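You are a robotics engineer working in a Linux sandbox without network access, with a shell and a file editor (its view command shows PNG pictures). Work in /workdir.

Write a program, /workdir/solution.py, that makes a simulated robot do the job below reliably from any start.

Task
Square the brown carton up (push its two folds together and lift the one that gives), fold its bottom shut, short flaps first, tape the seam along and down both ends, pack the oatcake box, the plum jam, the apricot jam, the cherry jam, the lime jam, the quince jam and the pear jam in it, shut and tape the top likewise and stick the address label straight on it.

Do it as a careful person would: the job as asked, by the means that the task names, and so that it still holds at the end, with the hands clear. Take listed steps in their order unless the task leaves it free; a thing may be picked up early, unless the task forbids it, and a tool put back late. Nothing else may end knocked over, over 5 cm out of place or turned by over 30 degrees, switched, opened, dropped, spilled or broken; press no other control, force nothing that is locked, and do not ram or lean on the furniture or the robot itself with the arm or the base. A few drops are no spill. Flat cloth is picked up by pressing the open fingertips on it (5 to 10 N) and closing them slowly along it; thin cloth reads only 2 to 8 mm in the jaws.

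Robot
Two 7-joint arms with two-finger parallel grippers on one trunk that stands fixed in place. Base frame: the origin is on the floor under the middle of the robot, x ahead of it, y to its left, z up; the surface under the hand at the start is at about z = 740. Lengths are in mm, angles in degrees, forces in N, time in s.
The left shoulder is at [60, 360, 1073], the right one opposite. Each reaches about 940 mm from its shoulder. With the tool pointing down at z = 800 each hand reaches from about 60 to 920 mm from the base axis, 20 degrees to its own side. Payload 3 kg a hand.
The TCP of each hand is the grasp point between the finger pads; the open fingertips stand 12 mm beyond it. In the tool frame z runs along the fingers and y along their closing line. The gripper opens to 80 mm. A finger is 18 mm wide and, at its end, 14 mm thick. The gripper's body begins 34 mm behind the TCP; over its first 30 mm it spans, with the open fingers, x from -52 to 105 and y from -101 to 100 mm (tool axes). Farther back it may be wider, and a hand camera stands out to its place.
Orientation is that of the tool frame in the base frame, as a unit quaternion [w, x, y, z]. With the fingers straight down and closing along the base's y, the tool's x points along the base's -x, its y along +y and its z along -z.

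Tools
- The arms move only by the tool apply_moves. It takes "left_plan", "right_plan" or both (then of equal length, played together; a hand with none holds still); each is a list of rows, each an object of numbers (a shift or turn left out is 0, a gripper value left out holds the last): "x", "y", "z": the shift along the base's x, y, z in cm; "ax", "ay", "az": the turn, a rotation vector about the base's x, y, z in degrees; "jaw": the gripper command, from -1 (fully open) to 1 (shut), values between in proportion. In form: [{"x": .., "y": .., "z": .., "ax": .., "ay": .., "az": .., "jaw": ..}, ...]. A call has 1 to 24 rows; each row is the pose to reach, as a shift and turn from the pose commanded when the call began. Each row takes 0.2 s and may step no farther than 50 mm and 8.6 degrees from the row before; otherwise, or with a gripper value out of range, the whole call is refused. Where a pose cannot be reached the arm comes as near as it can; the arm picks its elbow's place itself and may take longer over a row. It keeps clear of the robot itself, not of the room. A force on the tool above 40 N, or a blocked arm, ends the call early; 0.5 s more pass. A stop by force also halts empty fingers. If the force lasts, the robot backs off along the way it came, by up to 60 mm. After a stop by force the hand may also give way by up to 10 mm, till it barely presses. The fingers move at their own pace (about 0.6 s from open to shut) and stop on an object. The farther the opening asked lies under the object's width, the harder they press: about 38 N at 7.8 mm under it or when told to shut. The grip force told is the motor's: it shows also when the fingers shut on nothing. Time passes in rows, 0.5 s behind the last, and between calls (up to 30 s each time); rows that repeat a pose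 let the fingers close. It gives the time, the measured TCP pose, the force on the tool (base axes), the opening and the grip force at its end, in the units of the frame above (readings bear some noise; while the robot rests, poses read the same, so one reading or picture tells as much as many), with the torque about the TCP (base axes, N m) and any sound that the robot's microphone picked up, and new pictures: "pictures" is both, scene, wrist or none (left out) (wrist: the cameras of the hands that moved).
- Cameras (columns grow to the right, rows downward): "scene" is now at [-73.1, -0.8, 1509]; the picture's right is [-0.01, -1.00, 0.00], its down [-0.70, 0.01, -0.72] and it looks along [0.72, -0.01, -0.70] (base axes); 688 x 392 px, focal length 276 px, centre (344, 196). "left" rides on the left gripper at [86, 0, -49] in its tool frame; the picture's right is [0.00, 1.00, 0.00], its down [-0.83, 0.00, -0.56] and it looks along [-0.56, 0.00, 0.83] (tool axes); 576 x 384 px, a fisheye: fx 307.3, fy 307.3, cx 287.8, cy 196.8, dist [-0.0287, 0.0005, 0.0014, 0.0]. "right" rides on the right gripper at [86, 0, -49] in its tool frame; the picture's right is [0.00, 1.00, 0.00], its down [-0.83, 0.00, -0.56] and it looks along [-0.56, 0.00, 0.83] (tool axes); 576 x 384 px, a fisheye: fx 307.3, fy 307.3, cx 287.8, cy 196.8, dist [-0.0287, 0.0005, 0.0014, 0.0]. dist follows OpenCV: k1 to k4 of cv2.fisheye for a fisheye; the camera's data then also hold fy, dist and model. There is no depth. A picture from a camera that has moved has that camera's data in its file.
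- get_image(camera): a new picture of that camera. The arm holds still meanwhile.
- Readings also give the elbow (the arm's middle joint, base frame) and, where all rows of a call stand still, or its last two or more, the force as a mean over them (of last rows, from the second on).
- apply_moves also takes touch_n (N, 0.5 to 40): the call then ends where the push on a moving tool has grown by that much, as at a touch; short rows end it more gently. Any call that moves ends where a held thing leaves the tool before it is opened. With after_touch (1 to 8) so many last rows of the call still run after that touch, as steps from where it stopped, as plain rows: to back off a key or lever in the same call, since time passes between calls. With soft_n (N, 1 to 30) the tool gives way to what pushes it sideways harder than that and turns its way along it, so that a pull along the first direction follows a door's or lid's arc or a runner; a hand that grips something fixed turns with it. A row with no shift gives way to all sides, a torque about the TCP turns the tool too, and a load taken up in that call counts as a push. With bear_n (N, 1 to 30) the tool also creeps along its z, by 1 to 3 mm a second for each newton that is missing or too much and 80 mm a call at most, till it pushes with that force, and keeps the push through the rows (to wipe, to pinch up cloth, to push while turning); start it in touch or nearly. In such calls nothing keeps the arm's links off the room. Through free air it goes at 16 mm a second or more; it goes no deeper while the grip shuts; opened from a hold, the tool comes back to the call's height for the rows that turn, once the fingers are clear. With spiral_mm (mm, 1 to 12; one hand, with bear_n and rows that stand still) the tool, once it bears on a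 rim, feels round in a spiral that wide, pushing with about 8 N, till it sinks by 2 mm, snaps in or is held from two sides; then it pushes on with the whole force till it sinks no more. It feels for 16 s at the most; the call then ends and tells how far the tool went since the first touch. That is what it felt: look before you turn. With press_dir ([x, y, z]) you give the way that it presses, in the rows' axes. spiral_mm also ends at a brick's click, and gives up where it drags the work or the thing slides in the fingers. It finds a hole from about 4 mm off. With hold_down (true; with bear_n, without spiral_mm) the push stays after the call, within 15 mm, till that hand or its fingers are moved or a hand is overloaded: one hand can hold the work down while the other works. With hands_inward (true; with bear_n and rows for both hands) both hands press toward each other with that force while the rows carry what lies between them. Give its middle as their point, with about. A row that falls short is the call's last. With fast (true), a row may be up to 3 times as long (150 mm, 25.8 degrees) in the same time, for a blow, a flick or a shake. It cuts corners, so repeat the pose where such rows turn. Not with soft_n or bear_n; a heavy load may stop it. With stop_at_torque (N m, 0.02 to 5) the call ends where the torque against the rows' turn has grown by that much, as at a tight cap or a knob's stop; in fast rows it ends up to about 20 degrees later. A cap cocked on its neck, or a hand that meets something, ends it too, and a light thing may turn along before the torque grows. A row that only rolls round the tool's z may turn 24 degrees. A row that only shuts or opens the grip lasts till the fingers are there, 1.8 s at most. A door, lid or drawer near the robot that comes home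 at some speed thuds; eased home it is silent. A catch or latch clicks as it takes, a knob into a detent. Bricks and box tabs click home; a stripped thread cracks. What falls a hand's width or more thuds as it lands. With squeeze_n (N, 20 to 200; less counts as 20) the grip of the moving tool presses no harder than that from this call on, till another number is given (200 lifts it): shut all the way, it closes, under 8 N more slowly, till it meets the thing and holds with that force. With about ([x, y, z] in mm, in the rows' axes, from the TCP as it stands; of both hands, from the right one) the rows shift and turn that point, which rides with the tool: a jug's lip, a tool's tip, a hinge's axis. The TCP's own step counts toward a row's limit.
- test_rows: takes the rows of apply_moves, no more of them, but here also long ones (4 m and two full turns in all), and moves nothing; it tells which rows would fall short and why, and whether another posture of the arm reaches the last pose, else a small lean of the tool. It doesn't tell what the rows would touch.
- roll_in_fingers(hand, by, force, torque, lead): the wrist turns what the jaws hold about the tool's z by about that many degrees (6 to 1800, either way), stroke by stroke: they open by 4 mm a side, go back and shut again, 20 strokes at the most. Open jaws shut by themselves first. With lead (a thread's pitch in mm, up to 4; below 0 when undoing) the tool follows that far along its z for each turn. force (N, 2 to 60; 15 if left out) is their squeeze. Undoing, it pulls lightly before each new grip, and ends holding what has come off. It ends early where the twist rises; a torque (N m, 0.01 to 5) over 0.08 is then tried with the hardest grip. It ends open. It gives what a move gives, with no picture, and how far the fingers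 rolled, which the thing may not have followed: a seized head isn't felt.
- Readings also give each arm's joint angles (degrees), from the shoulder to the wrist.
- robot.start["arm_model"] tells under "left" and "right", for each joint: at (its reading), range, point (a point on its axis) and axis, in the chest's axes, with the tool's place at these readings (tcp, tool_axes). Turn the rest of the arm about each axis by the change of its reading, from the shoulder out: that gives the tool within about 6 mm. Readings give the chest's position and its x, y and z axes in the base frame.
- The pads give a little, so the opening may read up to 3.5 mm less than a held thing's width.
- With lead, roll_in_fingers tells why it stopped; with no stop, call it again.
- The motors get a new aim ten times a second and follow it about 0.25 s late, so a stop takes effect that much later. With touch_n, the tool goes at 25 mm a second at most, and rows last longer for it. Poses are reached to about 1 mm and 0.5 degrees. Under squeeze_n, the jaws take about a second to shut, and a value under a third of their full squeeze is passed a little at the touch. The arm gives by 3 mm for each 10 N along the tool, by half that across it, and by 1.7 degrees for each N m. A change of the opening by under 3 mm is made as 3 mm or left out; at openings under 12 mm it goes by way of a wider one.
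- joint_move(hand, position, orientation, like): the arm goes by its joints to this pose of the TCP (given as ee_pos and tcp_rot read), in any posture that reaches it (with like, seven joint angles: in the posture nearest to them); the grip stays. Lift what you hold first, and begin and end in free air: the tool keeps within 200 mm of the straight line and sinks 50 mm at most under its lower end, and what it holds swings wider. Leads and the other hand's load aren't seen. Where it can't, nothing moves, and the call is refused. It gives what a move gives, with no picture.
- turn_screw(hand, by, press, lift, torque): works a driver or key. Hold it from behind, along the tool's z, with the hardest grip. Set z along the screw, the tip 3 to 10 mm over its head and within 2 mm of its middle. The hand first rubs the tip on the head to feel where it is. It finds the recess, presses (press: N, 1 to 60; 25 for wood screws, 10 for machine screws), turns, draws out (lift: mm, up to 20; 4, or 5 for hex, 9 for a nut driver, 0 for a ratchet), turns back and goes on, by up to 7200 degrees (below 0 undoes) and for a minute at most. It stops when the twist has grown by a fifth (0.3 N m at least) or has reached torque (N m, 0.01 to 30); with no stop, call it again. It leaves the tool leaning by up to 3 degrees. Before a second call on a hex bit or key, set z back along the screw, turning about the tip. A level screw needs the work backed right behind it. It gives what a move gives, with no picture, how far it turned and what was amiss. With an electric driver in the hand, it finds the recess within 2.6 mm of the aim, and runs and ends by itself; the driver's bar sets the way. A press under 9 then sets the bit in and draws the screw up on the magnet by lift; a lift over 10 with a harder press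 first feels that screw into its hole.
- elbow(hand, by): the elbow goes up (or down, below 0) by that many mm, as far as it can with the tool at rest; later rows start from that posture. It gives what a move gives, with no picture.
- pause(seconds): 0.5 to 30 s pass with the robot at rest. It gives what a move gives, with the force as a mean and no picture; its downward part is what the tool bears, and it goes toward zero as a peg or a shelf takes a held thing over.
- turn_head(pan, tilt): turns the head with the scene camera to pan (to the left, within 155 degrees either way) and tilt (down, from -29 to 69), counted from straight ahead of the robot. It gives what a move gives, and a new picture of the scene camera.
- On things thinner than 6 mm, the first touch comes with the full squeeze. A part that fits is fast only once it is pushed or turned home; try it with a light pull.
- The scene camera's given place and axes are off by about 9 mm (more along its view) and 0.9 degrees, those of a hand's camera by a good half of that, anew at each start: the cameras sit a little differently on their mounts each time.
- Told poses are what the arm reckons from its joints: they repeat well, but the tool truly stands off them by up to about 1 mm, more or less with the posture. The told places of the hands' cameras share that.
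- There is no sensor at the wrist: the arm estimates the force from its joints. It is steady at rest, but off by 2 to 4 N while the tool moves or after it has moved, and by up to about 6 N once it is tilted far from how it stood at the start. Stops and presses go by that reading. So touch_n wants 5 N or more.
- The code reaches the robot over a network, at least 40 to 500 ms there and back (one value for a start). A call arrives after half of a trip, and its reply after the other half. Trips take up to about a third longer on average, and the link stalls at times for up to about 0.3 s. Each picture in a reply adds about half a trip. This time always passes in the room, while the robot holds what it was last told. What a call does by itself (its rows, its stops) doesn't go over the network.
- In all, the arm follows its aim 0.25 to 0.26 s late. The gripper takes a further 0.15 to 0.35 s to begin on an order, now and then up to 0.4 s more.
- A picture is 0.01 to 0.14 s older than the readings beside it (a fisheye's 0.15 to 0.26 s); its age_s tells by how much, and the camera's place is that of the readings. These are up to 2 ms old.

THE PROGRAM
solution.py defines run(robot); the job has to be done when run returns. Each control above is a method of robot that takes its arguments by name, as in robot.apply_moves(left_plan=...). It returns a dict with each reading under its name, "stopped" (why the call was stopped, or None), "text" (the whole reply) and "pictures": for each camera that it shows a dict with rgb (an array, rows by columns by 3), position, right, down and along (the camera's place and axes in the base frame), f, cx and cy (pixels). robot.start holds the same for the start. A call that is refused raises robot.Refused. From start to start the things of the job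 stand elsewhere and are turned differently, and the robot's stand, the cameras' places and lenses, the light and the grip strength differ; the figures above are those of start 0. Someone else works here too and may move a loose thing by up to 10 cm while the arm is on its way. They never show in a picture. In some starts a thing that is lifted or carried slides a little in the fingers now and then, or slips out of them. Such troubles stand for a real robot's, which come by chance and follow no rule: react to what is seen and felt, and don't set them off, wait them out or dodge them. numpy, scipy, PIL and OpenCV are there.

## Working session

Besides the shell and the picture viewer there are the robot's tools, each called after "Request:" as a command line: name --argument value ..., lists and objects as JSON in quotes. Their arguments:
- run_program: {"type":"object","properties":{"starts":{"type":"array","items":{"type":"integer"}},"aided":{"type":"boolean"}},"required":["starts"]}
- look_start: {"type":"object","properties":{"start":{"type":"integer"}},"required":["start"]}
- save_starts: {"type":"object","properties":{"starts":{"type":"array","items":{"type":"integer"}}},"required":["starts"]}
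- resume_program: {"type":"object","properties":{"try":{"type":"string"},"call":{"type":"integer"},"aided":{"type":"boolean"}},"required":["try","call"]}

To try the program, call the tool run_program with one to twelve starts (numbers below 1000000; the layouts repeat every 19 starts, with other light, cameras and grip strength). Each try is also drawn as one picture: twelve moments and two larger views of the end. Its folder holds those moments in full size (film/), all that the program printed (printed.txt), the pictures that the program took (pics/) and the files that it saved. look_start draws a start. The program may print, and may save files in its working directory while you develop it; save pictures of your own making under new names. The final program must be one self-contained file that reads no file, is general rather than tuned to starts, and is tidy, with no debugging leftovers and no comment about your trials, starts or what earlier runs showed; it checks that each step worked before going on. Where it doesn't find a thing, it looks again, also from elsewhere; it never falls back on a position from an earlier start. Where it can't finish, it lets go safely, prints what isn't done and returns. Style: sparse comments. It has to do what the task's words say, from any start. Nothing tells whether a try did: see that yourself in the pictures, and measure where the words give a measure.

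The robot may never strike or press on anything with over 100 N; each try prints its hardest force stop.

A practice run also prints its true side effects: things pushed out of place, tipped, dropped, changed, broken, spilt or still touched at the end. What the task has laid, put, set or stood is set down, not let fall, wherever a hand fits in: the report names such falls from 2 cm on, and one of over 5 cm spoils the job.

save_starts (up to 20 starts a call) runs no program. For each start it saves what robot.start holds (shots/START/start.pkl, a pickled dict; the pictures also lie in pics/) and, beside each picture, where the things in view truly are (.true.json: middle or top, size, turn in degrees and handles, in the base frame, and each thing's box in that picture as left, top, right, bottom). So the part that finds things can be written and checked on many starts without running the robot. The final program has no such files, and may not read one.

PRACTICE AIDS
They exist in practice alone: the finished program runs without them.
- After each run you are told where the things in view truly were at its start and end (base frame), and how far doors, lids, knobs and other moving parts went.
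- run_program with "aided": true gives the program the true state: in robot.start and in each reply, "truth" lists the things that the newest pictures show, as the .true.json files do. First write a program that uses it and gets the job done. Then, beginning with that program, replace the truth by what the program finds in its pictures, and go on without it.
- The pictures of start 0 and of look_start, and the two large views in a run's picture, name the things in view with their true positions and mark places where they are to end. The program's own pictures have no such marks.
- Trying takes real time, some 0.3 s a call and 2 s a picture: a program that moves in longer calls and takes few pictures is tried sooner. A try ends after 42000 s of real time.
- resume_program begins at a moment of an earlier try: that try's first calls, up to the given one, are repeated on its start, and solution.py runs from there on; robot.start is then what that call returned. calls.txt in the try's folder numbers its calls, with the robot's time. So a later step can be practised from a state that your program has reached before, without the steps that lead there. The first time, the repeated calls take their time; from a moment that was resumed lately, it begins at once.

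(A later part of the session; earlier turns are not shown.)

```bash
cd /workdir; ls; wc -l src/*; ls -d */ | head -50; ls tries 2>/dev/null | tail
```

```text
__pycache__
dev
pics
runs
shots
solution.py
src
start0
v
   89 src/dbg.py
   12 src/go.sh
    2 src/mk.sh
  296 src/p1_core.py
  296 src/p2_view.py
  155 src/p3_pilot.py
  207 src/p4_moves.py
  111 src/p5_carton.py
  603 src/p6_job.py
   13 src/x_survey.py
 1784 total
__pycache__/
dev/
pics/
runs/
shots/
src/
start0/
v/
```

```bash
cd /workdir; cat src/p6_job.py
```

```text
# ---------------------------------------------------------------- the job

SURVEY = ((20, 300, 1080, 0, 0), (130, 220, 1040, 55, 8), (100, 370, 940, 0, 8),
          (170, 340, 1080, -90, 12), (240, 330, 1020, -170, 8))
CAMERA = vec(86, 0, -49)
SHOULDERS = {h: vec(60, side * 360, 1073) for h, side in SIDES.items()}
TURN_UP = dict(low=TABLE + 88.5, high=TABLE + 135.5, rolls=(30, -60), dips=(12, 12), carry=TABLE + 172)
TURN_OVER = dict(low=TABLE + 107, high=TABLE + 82, rolls=(180, 0), dips=(-12, -3, -.1, -.1, .1, .1, 4, 13), carry=TABLE + 180)
SPREAD, HALF_SHUT, SHUT = [-58, -58, -18, -18], [87, 87, 44, 44], [90] * 4
TAPING_POSTURE = vec(61, 4, -42, 139, -156, 53, -4)


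def stretch(hand, p, R):
    """How far the wrist must at least be from the shoulder; 719 is a straight arm."""
    x, y, z = (p - SHOULDERS[hand]) @ R
    return np.hypot(np.hypot(x, y) - 88, z - 210)


def footprint(frame, path):
    """The places on the table over which a hand comes lower than the goods' tops."""
    P = np.concatenate([frame.points(p + hand_points(w) @ R.T) for p, R, w in path])
    return P[P[:, 2] < JAR_TOP + 15] * (1, 1, 0) + UP * TABLE


def grasps(kind, pitches, cants=(0,)):
    """Ways to hold a thing, in its own frame."""
    if kind is GUN:
        return [(vec(-pitch * .8 * (pitch > 0), 0, TABLE + 29), Ry(-pitch) @ DOWN, 56) for pitch in pitches]
    return [(Rz(yaw) @ vec(-6 * np.sign(pitch) * (abs(pitch) > 45), 0, kind.top - 3 - np.clip(abs(pitch) - 12, 0, 30) / 6),
             Rz(yaw) @ Rx(cant) @ Ry(-pitch) @ DOWN, opening)
            for opening, pitch, cant, yaw in product((80, 64), pitches, cants, range(0, 360, 10 if kind is JAR else 180))]


def is_far(gun):
    """Whether a tape gun that lies there is out of reach for a grasp straight from above."""
    return stretch(RIGHT, *gun.pose(*grasps(GUN, [4])[0])[:2]) > 704


class Job:
    def __init__(self, robot):
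        self.robot, self.bot = robot, Pilot(robot)
        self.green, self.mounts = {}, {h: np.zeros(6) for h in SIDES}
        self.held, self.gun_home, self.views = {}, None, []

    # ---- looking

    def view(self, hand):
        picture = self.robot.get_image(camera=hand)['pictures'][hand]
        if hand not in self.green:
            self.green[hand] = table_colour(picture)
        return View(picture, self.green[hand], self.mounts[hand])

    def survey(self):
        bot = self.bot
        bot.table, bot.half_width = find_table([View(p, table_colour(p), np.zeros(6)) for p in self.robot.start['pictures'].values()])
        views = {h: [] for h in SIDES}
        for x, y, z, yaw, pitch in SURVEY:
            bot.travel({h: [(vec(x, s * y, z), Rz(s * yaw) @ Ry(pitch) @ DOWN, 80)] for h, s in SIDES.items()}, bot.table)
            for h in SIDES:
                views[h].append(self.view(h))
        every = views[LEFT] + views[RIGHT]
        area = bot.table.moved(300, 0), 760, 1240
        self.box, self.label, self.gun, self.carton = (Thing(k, k.search(every, *area)[0][1]) for k in (BOX, LABEL, GUN, FLAT))
        bot.things = [self.box, self.label, self.gun, self.carton]

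        def lids():
            found = JAR.search(every, bot.table.moved(230, 0), 500, 1200, count=12)
            return [Frame(f.x, f.y, 0) for score, f in found if score > .4 and bot.gap(f.at(0, 0, TABLE)) > 12]

        self.mounts = calibrate(views, lids()[:6])
        bot.table, bot.half_width = find_table(every)
        jars = [Thing(JAR, f) for f in (JAR.fit(every, f) for f in lids()) if f][:6]
        for thing in bot.things:
            thing.frame = thing.kind.fit(every, thing.frame) or thing.frame
        if len(jars) < 6:
            raise Trouble('not all jars are in sight')
        self.goods = [self.box] + name_jams(every, jars)
        bot.things += jars
        self.settle()

    def settle(self):
        x = self.bot.table.x + 92
        self.work = Frame(x, -3 - .6 * (x - 620), -4)
        self.gun_spot = Frame(755, self.work.y - 255, 0)
        self.slide = self.best_slide()

    def refind(self, thing, views, size=260):
        """Finds a thing at or near its last place. Tells whether it was found."""
        places = [f for score, f in thing.kind.search(views, thing.frame, size + 160, size + 160, count=4)
                  if score > .4 and f.distance(thing.frame) < size / 2 and self.bot.gap(f.at(0, 0, thing.kind.top - 15), thing) > 5]
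        for place in places:
            near = place.distance(thing.frame) < 15 and thing.kind is GUN
            frame = thing.kind.fit(views, thing.frame if near else place)
            if frame:
                thing.frame = frame
                return True
        return False

    def look_for(self, hand, thing):
        for z, back, yaw in ((960, 50, 0), (1040, 110, 30), (1040, 110, -30)):
            self.bot.travel({hand: [(vec(min(thing.frame.x - back, 760), np.clip(thing.frame.y, -380, 440), z), Rz(yaw) @ DOWN, 80)]})
            if self.refind(thing, [self.view(hand)], 400):
                return
        raise Trouble(f'the {thing.name} is not to be found')

    def inspect(self, shape, angles):
        """Looks at the carton from its ends and finds its place and the angles of its shape."""
        for higher in 0, 90, 150:
            z = max(shape(angles)[..., 2].max() + 110, TABLE + 290) + higher
            posts = {h: self.carton.frame.pose((0, side * 250, z), crosswise(side, 14)) for h, side in SIDES.items()}
            self.bot.travel({h: [(np.clip(p, (0, -330, 0), (760, 400, 2000)), R, 80)] for h, (p, R) in posts.items()})
            self.views = [self.view(h) for h in SIDES]
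            frame, found, match = self.fit_carton(shape, angles, range(0, 139, 6) if shape is lying else range(-72, 91, 6))
            if match > .45:
                self.carton.frame, self.carton.blocks = frame, bounds(shape(found))
                return found
        raise Trouble('the carton is not as it should be')

    def fit_carton(self, shape, angles, choices=()):
        return fit_carton(self.views, self.carton.frame, shape, angles, choices)

    # ---- picking and placing

    def choose(self, hand, options, thing):
        """The best of some (frame, grasp) pairs for a hand, or None."""
        bot, ranked = self.bot, []
        for rank, (frame, grasp) in enumerate(options):
            p, R, opening = frame.pose(*grasp)
            room = min(bot.room_along(hand, [(p + UP * z, R) for z in (0, 20, 50, 100)], opening=opening, skip=thing),
                       (p + BODY @ R.T)[:, 2].min() - TABLE - 10)
            twist = abs(lean_and_yaw(hand, R) - lean_and_yaw(hand, bot.aim[hand][1]))[2]
            if room > 2 and stretch(hand, p, R) < 716:
                ranked.append((min(room, 20) - max(0, stretch(hand, p, R) - 670) / 3 - twist / 25
                               - norm(lean_and_yaw(hand, R)[:2]) / 3 + opening / 4, rank))
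        for _, rank in sorted(ranked, reverse=True)[:16]:
            frame, grasp = options[rank]
            if bot.plan(hand, [frame.pose(*offset(grasp, 0, 0, z)) for z in (45, 0, 45)]).margin > 5:
                return options[rank]
        return None

    def pick(self, hand, thing, pitches, cants=(0,)):
        bot = self.bot
        width, squeeze = {JAR: (49, 20), BOX: (39, 20), GUN: (22, 200)}[thing.kind]
        for _ in range(6):
            choice = self.choose(hand, [(thing.frame, g) for g in grasps(thing.kind, pitches, cants)], thing)
            if choice is None:
                return False
            planned, grasp = choice
            bot.travel({hand: [offset(grasp, 0, 0, z) for z in (45, 0, 45)]}, planned)
            bot.glide({hand: planned.pose(*offset(grasp[:2], 0, 0, max(45, 94 - grasp[1][2] @ CAMERA)))})
            if not self.refind(thing, [self.view(hand)]):
                self.look_for(hand, thing)
                continue
            if thing.kind is not GUN:
                thing.frame = thing.frame.moved(0, 0, wrap(planned.yaw - thing.frame.yaw) if thing.kind is JAR
                                                else 180 * round(wrap(planned.yaw - thing.frame.yaw) / 180))
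            if thing.frame.distance(planned) > 10 or abs(wrap(thing.frame.yaw - planned.yaw)) > 8:
                continue
            bot.play({hand: [offset(grasp, 0, 0, 30)]}, thing.frame)
            if not bot.feel(hand, thing.frame.at(*grasp[0]), 9) and abs(bot.grip(hand, 0, squeeze_n=squeeze) - width) < 6:
                bot.things.remove(thing)
                closing = grasp[1][:, 1]
                grasp = grasp[0], turn(np.degrees(np.cross(closing, unit(closing * (1, 1, 0))))) @ grasp[1], grasp[2]
                self.held[hand] = thing, grasp
                bot.load[hand] = (thing.corners() - grasp[0]) @ grasp[1]
                bot.shift({hand: UP * 88}, step=16)
                return True
            bot.grip(hand, grasp[2])
            bot.shift({hand: UP * 45}, step=20)
        raise Trouble(f'the {thing.name} cannot be picked up')

    def put(self, hand, frame, pose, play, clear, blind):
        """Lowers what a hand holds till it stands, with the tool at a pose, and lets go. Tells if there was room."""
        bot = self.bot
        bot.travel({hand: [offset(pose[:2], 0, 0, z) for z in (clear, 0, clear)]}, frame, skip=self.carton if blind else None)
        if blind:
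            bot.play({hand: [offset(pose[:2], 0, 0, clear - blind)]}, frame, step=12, rest=1)
        bot.feel(hand, frame.at(*pose[0]) - 3 * UP, 7)
        if bot.pose(hand)[0][2] > pose[0][2] + 18:
            bot.play({hand: [offset(pose[:2], 0, 0, clear)]}, frame, step=20)
            return False
        bot.grip(hand, min(80, bot.width(hand) + play))
        del self.held[hand]
        bot.load[hand] = np.zeros((0, 3))
        bot.shift({hand: UP * 30}, step=12)
        bot.shift({hand: UP * (clear - 25)})
        return True

    def put_on_table(self, hand, frames):
        thing, grasp = self.held[hand]
        while True:
            choice = self.choose(hand, [(f, (*grasp[:2], self.bot.width(hand) + 18)) for f in frames], thing)
            if choice is None:
                raise Trouble(f'no place for the {thing.name}')
            if self.put(hand, choice[0], grasp, 14, 88, 0):
                break
            frames = [f for f in frames if f.distance(choice[0]) > 70]
        thing.frame = choice[0]
        self.bot.things.append(thing)

    def handle(self, hand, errand):
        """Does an errand with a thing in the hand, and begins anew when that slips out."""
        for _ in range(4):
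            try:
                return errand()
            except Slipped:
                require(hand in self.held, 'a hand lost its hold')
                thing, _ = self.held.pop(hand)
                self.bot.load[hand] = np.zeros((0, 3))
                self.bot.grip(hand, 80)
                thing.frame = Frame(*self.bot.pose(hand)[0][:2], thing.frame.yaw)
                self.bot.things.append(thing)
                self.look_for(hand, thing)
        raise Trouble('things keep slipping out of the fingers')

    def look_over(self):
        """Makes sure of where the loose things are now."""
        self.bot.travel({h: [(vec(40, s * 310, 1050), DOWN, 80)] for h, s in SIDES.items()}, self.bot.table)
        views = {h: self.view(h) for h in SIDES}
        for thing in self.bot.things:
            seen, known = [views[self.hand_for(thing)]], thing.frame
            if thing is not self.carton and not thing.kind.fit(seen, known):
                if self.refind(thing, seen) and thing.frame.distance(known) < 15:
                    thing.frame = known

    def hand_for(self, thing):
        return LEFT if thing.frame.y > self.work.y else RIGHT

    def squaring_paths(self, slide):
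        """Both hands' waypoints for opening the flat carton and for standing it up."""
        flat = self.carton.frame
        return {h: [flat.pose(*w) for w in sum(opening_legs(side, 0, slide), [])]
                + sum(tumbling_legs(side, flat.moved(*slide).moved(0, -47), self.work, **TURN_UP), [])
                for h, side in SIDES.items()}

    def best_slide(self):
        """How the carton should slide while it is opened, so that the hands reach it and keep off the tools."""
        def cost(slide):
            paths = self.squaring_paths(slide)
            P = footprint(BASE, paths[LEFT] + paths[RIGHT])
            from_edge = self.bot.table.local(self.carton.frame.moved(*slide).at(0, -47, 0))[0]
            return (max([695] + [stretch(h, *w[:2]) for h in SIDES for w in paths[h]]) + norm(slide) / 100
                    + max(0, 20 - min(thing.gap(P).min() for thing in (self.gun, self.label))) + max(0, 115 - from_edge))

        if cost((0, 0, 0)) < 698:
            return 0, 0, 0
        return min(product((0, -35, -70), (30, 0, -30, -60, -90, -120), vec(0, -.5, -1) * self.carton.frame.yaw), key=cost)

    def swept(self, squaring):
        """The places on the table that the hands and the carton will pass."""
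        P = [[self.work.at(x, y, TABLE) for x in np.linspace(-95, 95, 6) for y in np.linspace(-130, 130, 8)],
             footprint(self.gun.frame, grasps(GUN, [24 if is_far(self.gun.frame) else 0]))]
        if is_far(self.gun.frame):
            P += [footprint(self.gun_spot, grasps(GUN, [0, 24])), self.gun_spot.points(self.gun.corners()[::2])]
        for side in SIDES.values():
            P += [footprint(self.work, sum(tuck_legs(side, RIM), [])),
                  footprint(BASE, sum(tumbling_legs(side, self.work, self.work, **TURN_OVER), []))]
        if squaring:
            P += [footprint(BASE, path) for path in self.squaring_paths(self.slide).values()]
            for frame, half in (self.carton.frame, 215), (self.carton.frame.moved(*self.slide).moved(0, -47), 130):
                P += [[frame.at(x, y, TABLE) for x in np.linspace(-136, 136, 9) for y in np.linspace(-half, half, 9)]]
        return np.concatenate(P)

    def loose(self):
        return [t for t in self.goods if t in self.bot.things]

    def stand_aside(self, thing, keep_free):
        hand = self.hand_for(thing)
        if self.box in self.loose() and thing is not self.box:
            keep_free = np.r_[keep_free, footprint(self.box.frame, grasps(BOX, [0]))]

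        def errand():
            if not (self.pick(hand, thing, (0, 15, -15, 30, -30, 42, -42, -52))
                    or self.pick(hand, thing, (0, 30, -30, 42, -42, -50), (-14, 14))):
                return False
            self.put_on_table(hand, self.free_places(hand, thing, keep_free))
            return True

        return self.handle(hand, errand)

    def make_room(self, squaring=True):
        """Stands goods aside that are in the way, or that will be hard to reach."""
        moved = False
        for _ in range(14):
            swept = self.swept(squaring)
            awkward = [t for t in self.loose()
                       if t.gap(swept).min() < 18 or norm((t.frame.origin - SHOULDERS[self.hand_for(t)])[:2]) > 790]
            if awkward:
                moved = any(self.stand_aside(thing, swept) for thing in awkward)
< truncated lines 290-295 >
...      return

    def fetch(self, hand, thing, pitch):
        """Picks a thing up as it has to be held for packing; first moves it or a neighbour if need be."""
        for _ in range(4):
            if self.pick(hand, thing, (pitch,)):
                return
            ring = thing.frame.points(np.r_[disc(0, 0, TABLE, 60)[0], [UP * TABLE]])
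            near = sorted(self.loose(), key=lambda t: t.frame.distance(thing.frame))
            if not any(self.stand_aside(t, np.r_[self.swept(False), ring]) for t in near[:3]):
                break
        raise Trouble(f'the {thing.name} is out of reach')

    def move_gun(self, place):
        def errand():
            require(self.pick(RIGHT, self.gun, (18, 24, 30)), 'the tape gun is out of reach')
            self.gun_home = self.gun_home or self.gun.frame
            self.put_on_table(RIGHT, [place])

        self.handle(RIGHT, errand)

    def take_gun(self):
        for _ in range(3):
            self.make_room(False)
            if is_far(self.gun.frame):
                self.move_gun(self.gun_spot)
            if self.pick(RIGHT, self.gun, (0, 4)):
                self.gun_home = self.gun_home or self.gun.frame
                return
        raise Trouble('the tape gun is out of reach')

    def return_gun(self):
        def errand():
            if RIGHT in self.held:
                self.put_on_table(RIGHT, [self.gun.frame])

        self.handle(RIGHT, errand)
        if self.gun.frame.distance(self.gun_home) > 25 or abs(wrap(self.gun.frame.yaw - self.gun_home.yaw)) > 15:
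            self.move_gun(self.gun_home)

    def free_places(self, hand, thing, keep_free):
        """Some good places for a thing on one hand's side, in all its turns."""
        bot, places = self.bot, []
        foot = thing.corners()[::2]
        for x in np.arange(35, 420, 12):
            for y in np.arange(-100, bot.half_width - 55, 12):
                for yaw in (0,) if thing.kind is JAR else (0, 45, 90, 135):
                    frame = bot.table.moved(x, SIDES[hand] * y, yaw)
                    reach = norm((frame.origin - SHOULDERS[hand])[:2])
                    if reach > 780 or (frame.y > self.work.y) != (hand == LEFT):
                        continue
                    spare = Thing(thing.kind, frame).gap(keep_free).min()
                    if spare > 22:
                        room = min(bot.gap(frame.points(foot)).min(), bot.table.local(frame.points(foot))[:, 0].min() + 10)
                        if room > 14:
                            places.append((min(room, 40) + min(spare, 40) / 2 - max(0, reach - 750) / 2
                                           - frame.distance(thing.frame) / 25, frame))
        apart = []
        for _, f in sorted(places, key=lambda place: -place[0]):
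            if len(apart) < 6 and all(f.distance(g) > 30 for g in apart):
                apart.append(f)
        return [f.moved(0, 0, yaw) for f in apart for yaw in range(0, 360, 30 if thing.kind is JAR else 180)]

    # ---- the steps

    def begin(self, legs, *args, hands=SIDES, like=None, frame=None):
        """Travels to where a manoeuvre on the carton starts; gives its legs, ready to play."""
        legs = {h: legs(SIDES[h], *args) for h in hands}
        self.bot.travel({h: sum(legs[h], []) for h in hands}, frame or self.carton.frame, like, self.carton)
        return [dict(zip(hands, leg)) for leg in zip(*legs.values())]

    def back_out(self):
        for shift in (0, 10, 25), (0, 35, 15), (0, 20, 100):
            with suppress(Stopped):
                self.bot.shift({h: vec(*shift) * (1, side, 1) for h, side in SIDES.items()}, self.carton.frame, step=12)

    def perform(self, legs, *args, steps):
        """Plays a manoeuvre of both hands, and backs out of it if they are stopped."""
        try:
            for leg, step in zip(self.begin(legs, *args), steps):
                self.bot.play(leg, self.carton.frame, step=step, degrees=8, rest=2)
        except Stopped:
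            self.back_out()

    def square(self):
        angle = 0
        for _ in range(4):
            try:
                self.open_out(angle)
            except Stopped:
                self.back_out()
            angle = self.inspect(lying, [85])[0]
            if abs(angle - 90) < 14:
                return
            angle = 0 if angle < 6 else min(angle, 80)
        raise Trouble('the carton does not stay square')

    def open_out(self, angle):
        """Opens the carton well past square, since its creases spring back."""
        bot = self.bot
        for _ in range(3):
            planned, slide = self.carton.frame, (0, 0, 0) if angle else self.slide
            down, meet, lift, let_go, over, to_stop, back = self.begin(opening_legs, angle, slide)
            bot.play(down, planned, step=20)
            self.views = [self.view(h) for h in SIDES]
            frame, _, match = self.fit_carton(lying, [angle])
            if angle or match > .45 and frame.distance(planned) < 12 and abs(frame.yaw - planned.yaw) < 4:
                break
            self.inspect(lying, [0])
            self.slide = self.best_slide()
            self.look_over()
            self.make_room()
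        frame = self.carton.frame
        bot.play(meet, frame, step=8)
        bot.play(lift, frame, step=5, degrees=4, rest=2)
        self.carton.frame = frame.moved(*slide).moved(0, 25 * (1 - cos(angle)) - 47)
        bot.play({RIGHT: let_go[RIGHT]}, frame, step=3)
        bot.play({LEFT: let_go[LEFT]}, frame, step=25)
        bot.play(over, frame, step=6, rest=1)
        with suppress(Stopped):
            bot.play({RIGHT: to_stop[RIGHT]}, frame, step=5, touch_n=10)
        bot.play(back, frame, step=10)

    def tumble(self, how, shape, angles):
        """Takes the carton between both hands, turns it and sets it down at the work place."""
        bot = self.bot
        for _ in range(3):
            frame = self.carton.frame
            with suppress(Stopped):
                near, meet, carry, release, away = self.begin(lambda side: tumbling_legs(side, frame, self.work, **how), frame=BASE)
                bot.play(near, step=30)
                bot.play(meet, step=4)
                bot.play({h: [clasp(side, frame, how['low'], how['rolls'][0], how['dips'][0])] for h, side in SIDES.items()},
                         step=3, rest=2)
                if (bot.force(LEFT) - bot.force(RIGHT)) @ frame.R[:, 1] / 2 > 9:
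                    break
            self.back_out()
            self.inspect(shape, angles)
        else:
            raise Trouble('the hands get no hold on the carton')
        bot.play(carry, step=14, degrees=6)
        self.carton.frame = self.work
        try:
            bot.play(release, step=3)
            bot.play(away)
        except Stopped:
            self.back_out()

    def shut(self, shape, rim, angles):
        """Folds the short flaps in, then the long ones over them, creasing each so that it stays."""
        for _ in range(9):
            angles = self.inspect(shape, angles)
            short, long = min(angles[:2]), min(angles[2:])
            if short > 70 and long > 35:
                return
            if short > 70 and long > 13:
                self.perform(crease_long_legs, rim, steps=(40, 8, 10, 30))
                angles = HALF_SHUT
            elif short > 35:
                self.perform(tuck_legs, rim, steps=(40, 8, 40, 8, 20))
                angles = [85, 85, 25, 25]
            else:
                self.perform(crease_short_legs, rim, short - 2, steps=(40, 12, 25))
                angles = [50, 50, *angles[2:]]
        raise Trouble('the flaps do not stay folded')

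    def tape(self, shape, rim):
        angles = HALF_SHUT
        for _ in range(2):
            if self.carton.frame.distance(self.work) > 10 or abs(self.carton.frame.yaw - self.work.yaw) > 2.5:
                self.tumble(dict(low=rim - 20, high=rim - 20, rolls=(0, 0), dips=(12, 12), carry=rim - 20), shape, angles)
                self.inspect(shape, angles)
            self.run_tape(shape, rim)
            angles = self.inspect(shape, SHUT)
            if min(angles[2:]) > 78 and tape_gaps(self.views, self.carton.frame, rim + LID) == 0:
                return
        raise Trouble('the tape does not hold the seam')

    def run_tape(self, shape, rim):
        bot, frame = self.bot, self.carton.frame

        def get_ready():
            self.take_gun()
            near, shut, *holding = self.begin(hold_legs, rim, hands=[LEFT])
            bot.play(near, frame)
            bot.play(shut, frame, rest=2)
            self.carton.blocks = bounds(shape(SHUT))
            return holding + self.begin(taping_legs, self.held[RIGHT][1], rim + LID, hands=[RIGHT], like=TAPING_POSTURE)

        ease, aside, back, stay, leave, down, meet, up, first, second, end, cut, away = self.handle(RIGHT, get_ready)
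        bot.play(down, frame, rest=2)
        tare = bot.force(RIGHT)[2]
        bot.play(meet, frame, step=4, rest=2)
        bot.play(up, frame, step=5, rest=2)
        sink = bot.press({RIGHT: -UP}, lambda: bot.force(RIGHT)[2] - tare, 9, 5.6, 5)
        bot.play({RIGHT: [offset(w, 0, 0, -sink) for w in first[RIGHT]]}, frame, step=8, rest=2)
        bot.play(ease, frame, step=4)
        bot.play(aside, frame)
        bot.play({RIGHT: [offset(w, 0, 0, -sink) for w in second[RIGHT]]}, frame, step=8, degrees=4, rest=2)
        bot.play(back, frame)
        bot.play(stay, frame, step=5, rest=2)
        bot.play(end, frame, step=5, rest=2)
        bot.play(cut, frame, step=8, degrees=3)
        bot.play(leave, frame)
        self.handle(RIGHT, lambda: RIGHT in self.held and bot.play(away, frame))
        self.return_gun()

    def spread(self):
        """Bends the top flaps outward, so that the hands fit in."""
        angles = [0] * 4
        for _ in range(6):
            angles = self.inspect(TOP_UP, angles)
            if max(angles[:2]) > -42:
                self.perform(spread_short_legs, steps=(25, 10, 25))
                angles = [*SPREAD[:2], *angles[2:]]
            elif max(angles[2:]) > -11:
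                self.perform(spread_long_legs, steps=(25, 10, 25))
                angles = SPREAD
            else:
                return
        raise Trouble('the top flaps do not stay open')

    def pack(self):
        """The box goes in the middle, and three jars at each end."""
        slots = {side: [(54, 0, 20), (-54, 180, 20), (0, 0, -12)] for side in SIDES.values()}
        for thing in self.goods:
            hand = self.hand_for(thing)
            side = SIDES[hand] if slots[SIDES[hand]] else -SIDES[hand]
            slot = (28, 0, 0) if thing is self.box else slots[side].pop(0)
            require(any(self.handle(hand, lambda: self.stow(hand, thing, side, *slot)) for _ in range(3)),
                    f'the {thing.name} does not go in')

    def stow(self, hand, thing, side, x, yaw, pitch):
        self.fetch(hand, thing, pitch)
        if thing is self.box:
            pose = vec(x, 0, BOX_TOP + 1), DOWN
        else:
            lean = Rx(side * 10)
            foot = vec(x, side * (79 if x else 72), TABLE + 8 + 25 * sin(10))
            pose = foot + lean @ UP * (self.held[hand][1][0][2] - TABLE), lean @ Rz(yaw) @ Ry(-pitch) @ DOWN
        stowed = self.put(hand, self.carton.frame, pose, 7, 190, 120)
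        self.bot.shift({hand: (0, SIDES[hand] * 200, 20)}, self.carton.frame)
        if not stowed:
            self.put_on_table(hand, self.free_places(hand, thing, self.swept(False)))
            self.inspect(TOP_UP, SPREAD)
        return stowed

    def peel_label(self):
        bot = self.bot
        near, scoop, peel, lift = peeling_legs()
        for _ in range(4):
            planned = self.label.frame = Frame(self.label.frame.x, self.label.frame.y, wrap(self.label.frame.yaw, 180, bot.table.yaw))
            bot.travel({LEFT: [(*w, 26) for w in near + scoop + lift]}, planned, skip=self.label)
            bot.play({LEFT: near}, planned)
            if not self.refind(self.label, [self.view(LEFT)]):
                self.look_for(LEFT, self.label)
            elif self.label.frame.distance(planned) < 10:
                frame = self.label.frame.moved(0, 0, 180 * round((planned.yaw - self.label.frame.yaw) / 180))
                bot.play({LEFT: scoop}, frame, step=5, rest=1)
                bot.grip(LEFT, 0, squeeze_n=20)
                with suppress(Slipped):
                    bot.play({LEFT: peel}, frame, step=4)
                bot.play({LEFT: lift}, frame, step=15)
                if not LABEL.fit([self.view(LEFT)], frame):
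                    return
        raise Trouble('the label does not come off its stand')

    def stick_label(self):
        bot, frame = self.bot, self.carton.frame
        self.peel_label()
        bot.load[LEFT] = np.array([(0, 0, 110)])
        near, lay, off, away = self.begin(labelling_legs, hands=[LEFT])
        bot.play(near, frame, step=15, rest=3)
        with suppress(Slipped):
            bot.play(lay, frame, step=6, rest=1)
        bot.load[LEFT] = np.zeros((0, 3))
        bot.grip(LEFT, 12)
        bot.play(off, frame, step=5)
        bot.play(away, frame, step=15)
        place = self.find_stuck_label()
        spots = [(vec(x, 0, RIM + LID + 12), Rz(90 * np.sign(place.yaw)).T @ crosswise(1, 0), 30) for x in (-38, 0, 38)]
        bot.travel({LEFT: [offset(w, 0, 0, z) for w in spots for z in (30, 0)]}, place, skip=self.carton)
        for spot in spots:
            bot.play({LEFT: [offset(spot, 0, 0, 12)]}, place)
            require(bot.feel(LEFT, place.at(*spot[0]) - 6 * UP, 7), 'the label is not pressed on')
            bot.shift({LEFT: 14 * UP}, step=10)
        require(abs(wrap(self.find_stuck_label().yaw - self.carton.frame.yaw, 90)) < 8, 'the label is not straight')

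    def find_stuck_label(self):
        self.inspect(TOP_UP, SHUT)
        place = STUCK_LABEL.fit(self.views, STUCK_LABEL.search(self.views, self.carton.frame, 260, 320)[0][1])
        require(place, 'the label is not on the carton')
        return place

    def steps(self):
        return (('looking round', self.survey),
                ('making room', self.make_room),
                ('squaring the carton', self.square),
                ('standing it bottom up', lambda: self.tumble(TURN_UP, lying, [85])),
                ('shutting the bottom', lambda: self.shut(BOTTOM_UP, HIGH_RIM, [0] * 4)),
                ('taping the bottom', lambda: self.tape(BOTTOM_UP, HIGH_RIM)),
                ('turning it over', lambda: self.tumble(TURN_OVER, BOTTOM_UP, SHUT)),
                ('spreading the top flaps', self.spread),
                ('packing', self.pack),
                ('shutting the top', lambda: self.shut(TOP_UP, RIM, SPREAD)),
                ('taping the top', lambda: self.tape(TOP_UP, RIM)),
                ('sticking the label on', self.stick_label),
                ('drawing the hands back', self.look_over))
```

```bash
cd /workdir; sed -n 285,298p src/p6_job.py; cat src/p4_moves.py; cat src/p5_carton.py
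```

```text
            swept = self.swept(squaring)
            awkward = [t for t in self.loose()
                       if t.gap(swept).min() < 18 or norm((t.frame.origin - SHOULDERS[self.hand_for(t)])[:2]) > 790]
            if awkward:
                moved = any(self.stand_aside(thing, swept) for thing in awkward)
                require(moved, f'the {awkward[0].name} is out of reach')
            elif moved:
                self.look_over()
                moved = False
            else:
                return

    def fetch(self, hand, thing, pitch):
        """Picks a thing up as it has to be held for packing; first moves it or a neighbour if need be."""
# ---------------------------------------------------------------- manoeuvres, in the carton's frame
# Its seam runs along y. A manoeuvre gives one hand's legs, each a list of waypoints.

LONG, SHORT, FLAP = 87, 122, 85              # hinges from the middle; a flap's length
RIM, HIGH_RIM = TABLE + 99, TABLE + 183      # the short flaps' hinges: top up, bottom up
LONG_RIM, LID = 4, 6                         # the long flaps' hinges and their top, over that


def lengthwise(side, lean):
    return Rx(-side * lean) @ DOWN


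def crosswise(side, lean):
    return Rx(-side * lean) @ Rz(-side * 90) @ DOWN


def level(side, roll, dip):
    return Ry(-roll) @ tool((0, -side * cos(dip), -sin(dip)), (0, 0, 1))


def by_point(place, R, point, *opening):
    """The waypoint that brings a point of the tool to a place."""
    return (vec(*place) - R @ point, R, *opening)


def offset(waypoint, *shift):
    return (waypoint[0] + shift, *waypoint[1:])


def on_flap(hinge, way, angle, reach, R, opening, finger=0):
    """A fingertip behind a flap that has folded by an angle toward a way."""
    along, behind = way * sin(angle) + UP * cos(angle), UP * sin(angle) - way * cos(angle)
    lead = np.clip(-8 * behind @ R, -1, 1)
    point = vec(9 * lead[0], finger * (opening / 2 + 7) + 7 * lead[1], 12)
    return by_point(hinge + along * reach + 2 * behind, R, point, opening)


def opening_legs(side, first, slide):
    """Pushes the two folds together and lifts the right one, from the angle at which the walls stand.
    On the way the hands slide the carton by (x, y, yaw)."""
    def left(angle, push):
        lean = np.interp(angle, (16, 30, 50, 80), (-8, 10, 10, 33))
        depth = np.interp(lean, (-8, 10), (6, 0))
        y = 205 - 110 * (1 - cos(angle)) + 3 * sin(angle) - push
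        return by_point((0, y, TABLE + 1 + 18 * sin(max(lean, 10)) + depth * .8), crosswise(1, lean), (-9, 0, 12 - depth), 48)

    def right(angle, push):
        lean = np.interp(angle, (40, 88), (0, -40))
        depth = np.interp(angle, (0, 40, 50, 88), (7, 4, 8, 16))
        y = -35 - 110 * (1 - cos(angle)) - 170 * cos(angle) - 4 * sin(angle) + push
        z = TABLE + np.interp(angle, (0, 5, 40, 50), (11, 5, -1, 3)) + 170 * sin(angle)
        return by_point((0, y, z), crosswise(-1, lean), (-9.5, 0, 12 - depth), 48)

    def at(angle, push=None):
        push = np.interp(angle, (8, 16, 40, 50), (14, 9, 5, 2)) if push is None else push
        return offset((left if side > 0 else right)(angle, push), 0, 25 * (1 - cos(first)), 0)

    def slid(waypoints, share=1):
        return [Frame(*vec(*slide) * share).pose(*w) for w in waypoints]

    def beyond(angle, y, z):
        return offset(top[-1], 0, 170 * (cos(102) - cos(angle)) + y, 170 * (sin(angle) - sin(102)) + z)

    beside = at(first, -14)
    top = [offset(at(88), 0, y * (side < 0), z * (side < 0)) for y, z in ((12, -1), (26, -4))]
    lift = [slid([at(a)], ramp(a, 30, 88))[0] for a in (5, 8, 12, 16, 22, 30, 40, 50, 60, 70, 80, 88) if a > first]
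    if side > 0:
        clear = [offset(top[-1], 0, y, z) for y, z in ((45, 4), (90, 60), (90, 150))]
        rest = clear, clear[-1:], clear[-1:], clear[-1:]
    else:
        rest = ([offset(top[-1], 0, 0, -10)], [beyond(a, 0, -12) for a in range(105, 121, 5)],
                [beyond(a, 0, -12) for a in range(125, 141, 5)],
                [beyond(a, -12, 8) for a in range(130, 94, -5)] + [beyond(95, -72, 68)])
    return ([offset(beside, 0, 0, 110), offset(beside, 0, 0, 50)], [offset(beside, 0, 0, 20), beside, at(first)],
            lift + slid(top), *map(slid, rest))


def clasp(side, frame, z, roll, dip, half=115):
    """A hand's fingertips on the carton's end wall."""
    edge = 9 * np.sign(dip)
    return frame.pose(*by_point(vec(0, side * half, z) + Ry(-roll) @ vec(0, 0, edge), level(side, roll, dip), (edge, 0, 12), 72))


def tumbling_legs(side, start, goal, low, high, rolls, dips, carry):
    """Clasps the carton by its ends, turns it about its length and sets it down at the goal."""
    def at(share, z, half=115):
        frame = Frame(*(start.origin + (goal.origin - start.origin) * share)[:2], start.yaw + (goal.yaw - start.yaw) * share)
        return clasp(side, frame, z, np.interp(share, (0, 1), rolls), np.interp(share, np.linspace(0, 1, len(dips)), dips), half)

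    return ([at(0, low + 150, 155), at(0, low + 20, 150), at(0, low, 140)], [at(0, low, 128), at(0, low, 118)],
            [at(share, carry) for share in np.linspace(0, 1, 13)] + [at(1, high + 8)], [at(1, high), at(1, high, 132)],
            [at(1, high + 20, 150), at(1, high + 150, 158)])


def crease_short_legs(side, rim, first):
    """Folds a short flap in and past level, from the angle at which it stands."""
    R, hinge, way = lengthwise(side, 12), vec(10, side * SHORT, rim), vec(0, -side, 0)
    fold = [on_flap(hinge, way, a, np.interp(a, (0, 45, 90, 135), (58, 52, 36, 28)), R, 80, -side) for a in range(0, 106, 7)]
    lead = [offset(fold[0], 0, side * (FLAP * sin(-a) + min(5, -a / 4)), FLAP * (cos(a) - 1)) for a in np.arange(first, 0, 8)]
    start = (lead + fold)[0]
    return ([offset(start, 0, side * 30, 130), offset(start, 0, side * 15, 0)], lead + fold,
            fold[-2:-9:-2] + [offset(fold[-8], 0, side * 40, 110)])


def tuck_legs(side, rim):
    """One finger keeps a short flap down while the other draws a long flap over it."""
    end = -side

    def at(y, z, roll, opening):
        R = level(side, end * roll, 20)
        point = (-9, -end * np.sign(R[0, 1]) * (opening / 2 + 14), 12)
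        return by_point((end * 29, side * y, rim + z), R, point, opening)

    def astride(angle):
        reach, roll = 58 - .22 * angle, angle
        for _ in range(4):
            out = 2 + 11.5 * abs(sin(angle - roll))
            d = vec(LONG - 29 - reach * sin(angle) + out * cos(angle), 8 + reach * cos(angle) + out * sin(angle))
            span = np.sqrt(d @ d - 11.5 ** 2)
            roll = bearing(d) - bearing((span, 11.5))
        return at(95, -11, roll, span - 14)

    pinch = [at(95, -11, roll, 80) for roll in (18, 22, 26, 30, 34)]
    for angle in (0, 5, 10, 15, 20, 25, 30, 35, 40, 46, 52, 58, 64):
        pinch += [(*pinch[-1][:2], astride(angle)[2]), astride(angle)]
    ease = [offset(w, 0, 0, 1.5 * i) for i, w in enumerate(pinch[-2:-15:-2], 1)]
    return ([at(165, 170, 15, 80), at(160, 32, 15, 80)],
            [at(140, 32, 15, 80), at(97, 30, 15, 80), at(96, 0, 15, 80), at(95, -11, 15, 80)], pinch + ease,
            [offset(ease[-1], 0, 0, 17), offset(ease[-1], 0, side * 45, 22)], [offset(ease[-1], 0, side * 70, 120)])


def crease_long_legs(side, rim):
    end = -side
    R, hinge = crosswise(side, 28), vec(end * LONG, side * 6, rim + LONG_RIM)
    fold = [on_flap(hinge, vec(-end, 0, 0), a, 62, R, 50, -end * np.sign(R[0, 1])) for a in range(5, 91, 5)]
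    return ([offset(fold[0], 0, side * 90, 80), offset(fold[0], end * 4, side * 20, 45), offset(fold[0], end * 4, 0, 0)],
            fold, [offset(fold[-1], end * 8, 0, 22), offset(fold[-1], end * 28, 0, 50)],
            [offset(fold[-1], end * 30, side * 20, 80), offset(fold[-1], end * 30, side * 150, 130)])


def hold_legs(side, rim):
    """Both fingers of one hand press the long flaps shut. Then it lets the tape gun pass,
    and steadies the carton on the taped end."""
    top = rim + LID

    def at(angle):
        x, z = LONG - 67 * sin(angle) + 2 * cos(angle), 67 * cos(angle) + 2 * sin(angle)
        return by_point((0, side * 70, rim + LONG_RIM + z), crosswise(side, 28), (9, 0, 12), min(80, 2 * x))

    shut, R = [at(a) for a in range(45, 91, 5)], crosswise(side, 10)
    stay, over = by_point((0, -side * 45, top), R, (9, 0, 12)), (vec(0, side * 20, top + 300), R)
    aside = (vec(-45, side * 410, top + 300), R)
    return ([offset(shut[0], 0, 0, 60), offset(shut[0], 0, 0, 8)], shut + [offset(shut[-1], 0, 0, -d) for d in (2, 4)],
            [offset(shut[-1], 0, 0, 8)],
            [(*offset(shut[-1], 0, side * 30, 48)[:2], 80), (vec(-15, side * 270, top + 150), crosswise(side, 20)), aside],
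            [over, offset(stay, 0, 0, 200), offset(stay, 0, 0, 20)], [offset(stay, 0, 0, -4)],
            [offset(stay, 0, 0, 120), over, offset(aside, 0, side * 30, 20)])


def spread_short_legs(side):
    R, hinge = crosswise(side, 8), vec(0, side * SHORT, RIM + 2)
    fold = [on_flap(hinge, vec(0, side, 0), a, np.interp(a, (0, 30, 90), (68, 66, 62)), R, 60) for a in np.linspace(0, 115, 18)]
    return ([offset(fold[0], 0, -side * 12, 110), offset(fold[0], 0, -side * 12, 0)], fold,
            fold[15:6:-2] + [offset(fold[7], 0, 0, 90)])


def spread_long_legs(side):
    R, hinge = crosswise(side, 28), vec(side * LONG, side * 6, RIM + 6)
    fold = [on_flap(hinge, vec(side, 0, 0), a, 68, R, 30, side * np.sign(R[0, 1])) for a in range(0, 46, 5)]
    return ([offset(fold[0], -side * 10, side * 120, 110), offset(fold[0], -side * 10, side * 30, 80),
             offset(fold[0], -side * 10, 0, 0)], fold,
            fold[6::-3] + [offset(fold[0], 0, side * 30, 80), offset(fold[0], 0, side * 160, 130)])


LABEL_HOLD = tool((1, 0, -1), (0, 1, 0))


def peeling_legs():
    """In the label's frame: scoops up its free end and, once the fingers have shut, peels it off its stand."""
    legs = [(-95, 90), (-85, 30)], [(-85, 8), (-55, 6), (-46, 12), (-40, 20)], [(-50, 30)], [(-80, 150)]
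    return [[(vec(x, 0, LABEL_TOP + z), LABEL_HOLD) for x, z in leg] for leg in legs]


def labelling_legs(side):
    """Sets the hanging label's edge on the far flap, lays it down and draws the opened fingers off."""
    legs = [(51, 150), (51, 110)], [(51, 92), (58, 80), (74, 55), (86, 32), (90, 21)], [(120, 21)], [(150, 90)]
    return [[(vec(44, y, RIM + LID + z), Rz(-90) @ LABEL_HOLD) for y, z in leg] for leg in legs]


ROLLER = vec(183, -31, TABLE + 29)
GUN_UPRIGHT = tool((1, 0, 0), (0, 0, 1)) @ DOWN.T


def taping_legs(side, grasp, top):
    """Rolls tape up the right wall, along the seam and down the left wall, and cuts it."""
    def at(y, z, lean):
        G = Rx(lean) @ GUN_UPRIGHT
        return vec(0, y, top + z) + G @ (grasp[0] - ROLLER), G @ grasp[1]

    legs = ([(-165, 70, 5), (-165, -55, 8)], [(-142, -55, 8), (-132, -55, 8)],
            [(-132, -6, 8), (-135, 4, 8), (-134, 11, 8), (-128, 15, 8), (-114, 15, 8), (-108, 12, 8)],
            [(-10, 12, 8)], [(30, 11.5, -25), (100, 11.5, -66), (118, 11.5, -66)],
            [(124 + 12 * sin(a), 12 * cos(a), -66) for a in (0, 20, 45, 70, 90)] + [(130, -6, -66), (130, -57, -66)],
            [(130, -57, -36), (170, -57, -45)], [(170, 100, -30), (-120, 120, -10)])
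    return [[at(*w) for w in leg] for leg in legs]


# ---------------------------------------------------------------- seeing the carton

def lying(angles):
    """The panels of the carton on its side, its end walls at an angle to the table."""
    dy, dz = 170 * cos(angles[0]), 170 * sin(angles[0])
    ring = [(120 + dy / 2, 0), (dy / 2 - 120, 0), (-120 - dy / 2, dz + 6), (120 - dy / 2, dz + 6)]
    ring = [(y + 3 * np.sign(y), z + TABLE) for y, z in ring]
    return np.array([[(-134, *a), (134, *a), (134, *b), (-134, *b)] for a, b in zip(ring, np.roll(ring, 1, 0))])


def upright(rim):
    """The panels of the standing carton, by the angles of its left, right, far and near flap."""
    def panels(angles):
        found = [[(-LONG, -SHORT, TABLE + 8), (LONG, -SHORT, TABLE + 8), (LONG, SHORT, TABLE + 8), (-LONG, SHORT, TABLE + 8)]]
        for out, half, width, z, angle in zip(np.array([(0, 1, 0), (0, -1, 0), (1, 0, 0), (-1, 0, 0)]),
                                              (SHORT, SHORT, LONG, LONG), (LONG, LONG, SHORT, SHORT),
                                              (rim, rim, rim + LONG_RIM, rim + LONG_RIM), angles):
            across, hinge = np.cross(UP, out), out * half + UP * z
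            foot, wall = out * (half + 2) + UP * TABLE, across * (width + 2)
            tip, flap = hinge + FLAP * (UP * cos(angle) - out * sin(angle)), across * (width - 3)
            found += [[foot - wall, foot + wall, hinge + 2 * out + wall, hinge + 2 * out - wall],
                      [hinge - flap, hinge + flap, tip + flap, tip - flap]]
        return np.array(found)
    return panels


TOP_UP, BOTTOM_UP = upright(RIM), upright(HIGH_RIM)


def bounds(panels):
    return [(0, 0, abs(panels[..., 0]).max(), abs(panels[..., 1]).max(), 0, panels[..., 2].max())]


class Likeness:
    """Scores how well panels cover what is brown in a picture, and how well their borders lie on its edges."""

    def __init__(self, view, around, cell, spare, blur, edges):
        pixels = view.project(around)
        low = np.maximum(pixels.min(0) - spare, 0)
        high = np.maximum(low + 30, np.minimum(pixels.max(0) + spare, view.clear.shape[::-1]))
        grid = np.dstack(np.meshgrid(np.arange(low[0], high[0], cell), np.arange(low[1], high[1], cell)))
        self.shape, self.eye = grid.shape[:2], view.position
        self.rays = np.float32(view.rays(grid).reshape(-1, 3).T)
        clear = sample(view.clear, grid)
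        brown, light = (sample(cv2.GaussianBlur(f, (0, 0), blur), grid) for f in (view.field('brown'), view.colours[..., 2]))
        self.cover = (2 * brown - 1) * clear * ramp(light, -2.2, -1.4)
        changes = [abs(np.diff(light, axis=axis)) / .25 + abs(np.diff(brown, axis=axis)) / .5 for axis in (0, 1)]
        self.borders = [(np.tanh(c) - .3) * np.delete(clear, 0, axis) for axis, c in enumerate(changes) if edges]

    def labels(self, panels):
        """The number of the nearest panel in each direction, 0 for none."""
        corner = panels[:, 0]
        inverse = np.linalg.inv(np.stack([panels[:, 1] - corner, panels[:, 3] - corner, corner - self.eye], 2))
        labels, nearest = np.zeros(self.rays.shape[1], np.uint8), np.zeros(self.rays.shape[1], np.float32)
        for k, (a, b, nearness) in enumerate(np.float32(inverse) @ self.rays, 1):
            hit = (np.minimum(a, b) > 0) & (np.maximum(np.maximum(a, b), nearest) < nearness)
            labels[hit], nearest[hit] = k, nearness[hit]
        return labels.reshape(self.shape)

    def score(self, panels):
        labels = self.labels(panels)
        return self.cover[labels > 0].sum() + sum(b[np.diff(labels, axis=axis) > 0].sum() for axis, b in enumerate(self.borders))

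    def match(self, panels):
        """From -1 to 1: how brown the panels are, less how brown the band round them is."""
        inside = np.uint8(self.labels(panels) > 0)
        band = cv2.dilate(inside, np.ones((17, 17))) - inside
        return (self.cover[inside > 0].sum() / (inside.sum() + 1) - self.cover[band > 0].sum() / (band.sum() + 1)) / 2


def fit_carton(views, frame, shape, angles, choices=()):
    """The carton's frame and the angles of its shape, each out of some choices, and how well that matches."""
    def panels(x):
        return frame.moved(*x[:3]).points(shape(x[3:]))

    def best(options):
        return max(options, key=lambda x: sum(scorer.score(panels(x)) for scorer in scorers))

    def climb(x, steps):
        for _ in range(12):
            before = x
            for step in steps:
                x = best([x, x + step, x - step])
            if x is before:
                break
        return x

    x = vec(0, 0, 0, *angles)
    steps = np.diag(vec(1, 1, .4, *[1.5] * len(angles)))[:None if len(choices) else 3]
    for size in 12, 4, 1.5:
        scorers = [Likeness(view, panels(x).reshape(-1, 3), 3, 70, 1, True) for view in views]
        for i in range(3, len(steps)):
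            x = best([x] + [np.r_[x[:i], a, x[i + 1:]] for a in choices])
        x = climb(x, size * steps)
    scorers = [Likeness(view, panels(x).reshape(-1, 3), 1.5, 18, 4, False) for view in views]
    for size in 1.2, .4:
        x = climb(x, size * steps[:3])
    return frame.moved(*x[:3]), list(x[3:]), min(scorer.match(panels(x)) for scorer in scorers)


def tape_gaps(views, frame, top):
    """How many of some spots along the seam and down both ends are no more orange than the card beside them."""
    gaps = 0
    for view, side in zip(views, (1, -1)):
        spots = [(side * y, top) for y in (10, 40, 70, 100)] + [(side * (SHORT + 2), top - z) for z in (20, 32)]
        P = frame.points(np.array([[(x, y, z) for x in (-10, 0, 10, -50, -42, 42, 50)] for y, z in spots]))
        blueness = sample(view.colours[..., 1], view.project(P))
        gaps += int((np.median(blueness[:, 3:], 1) - np.median(blueness[:, :3], 1) < .1).sum())
    return gaps
```

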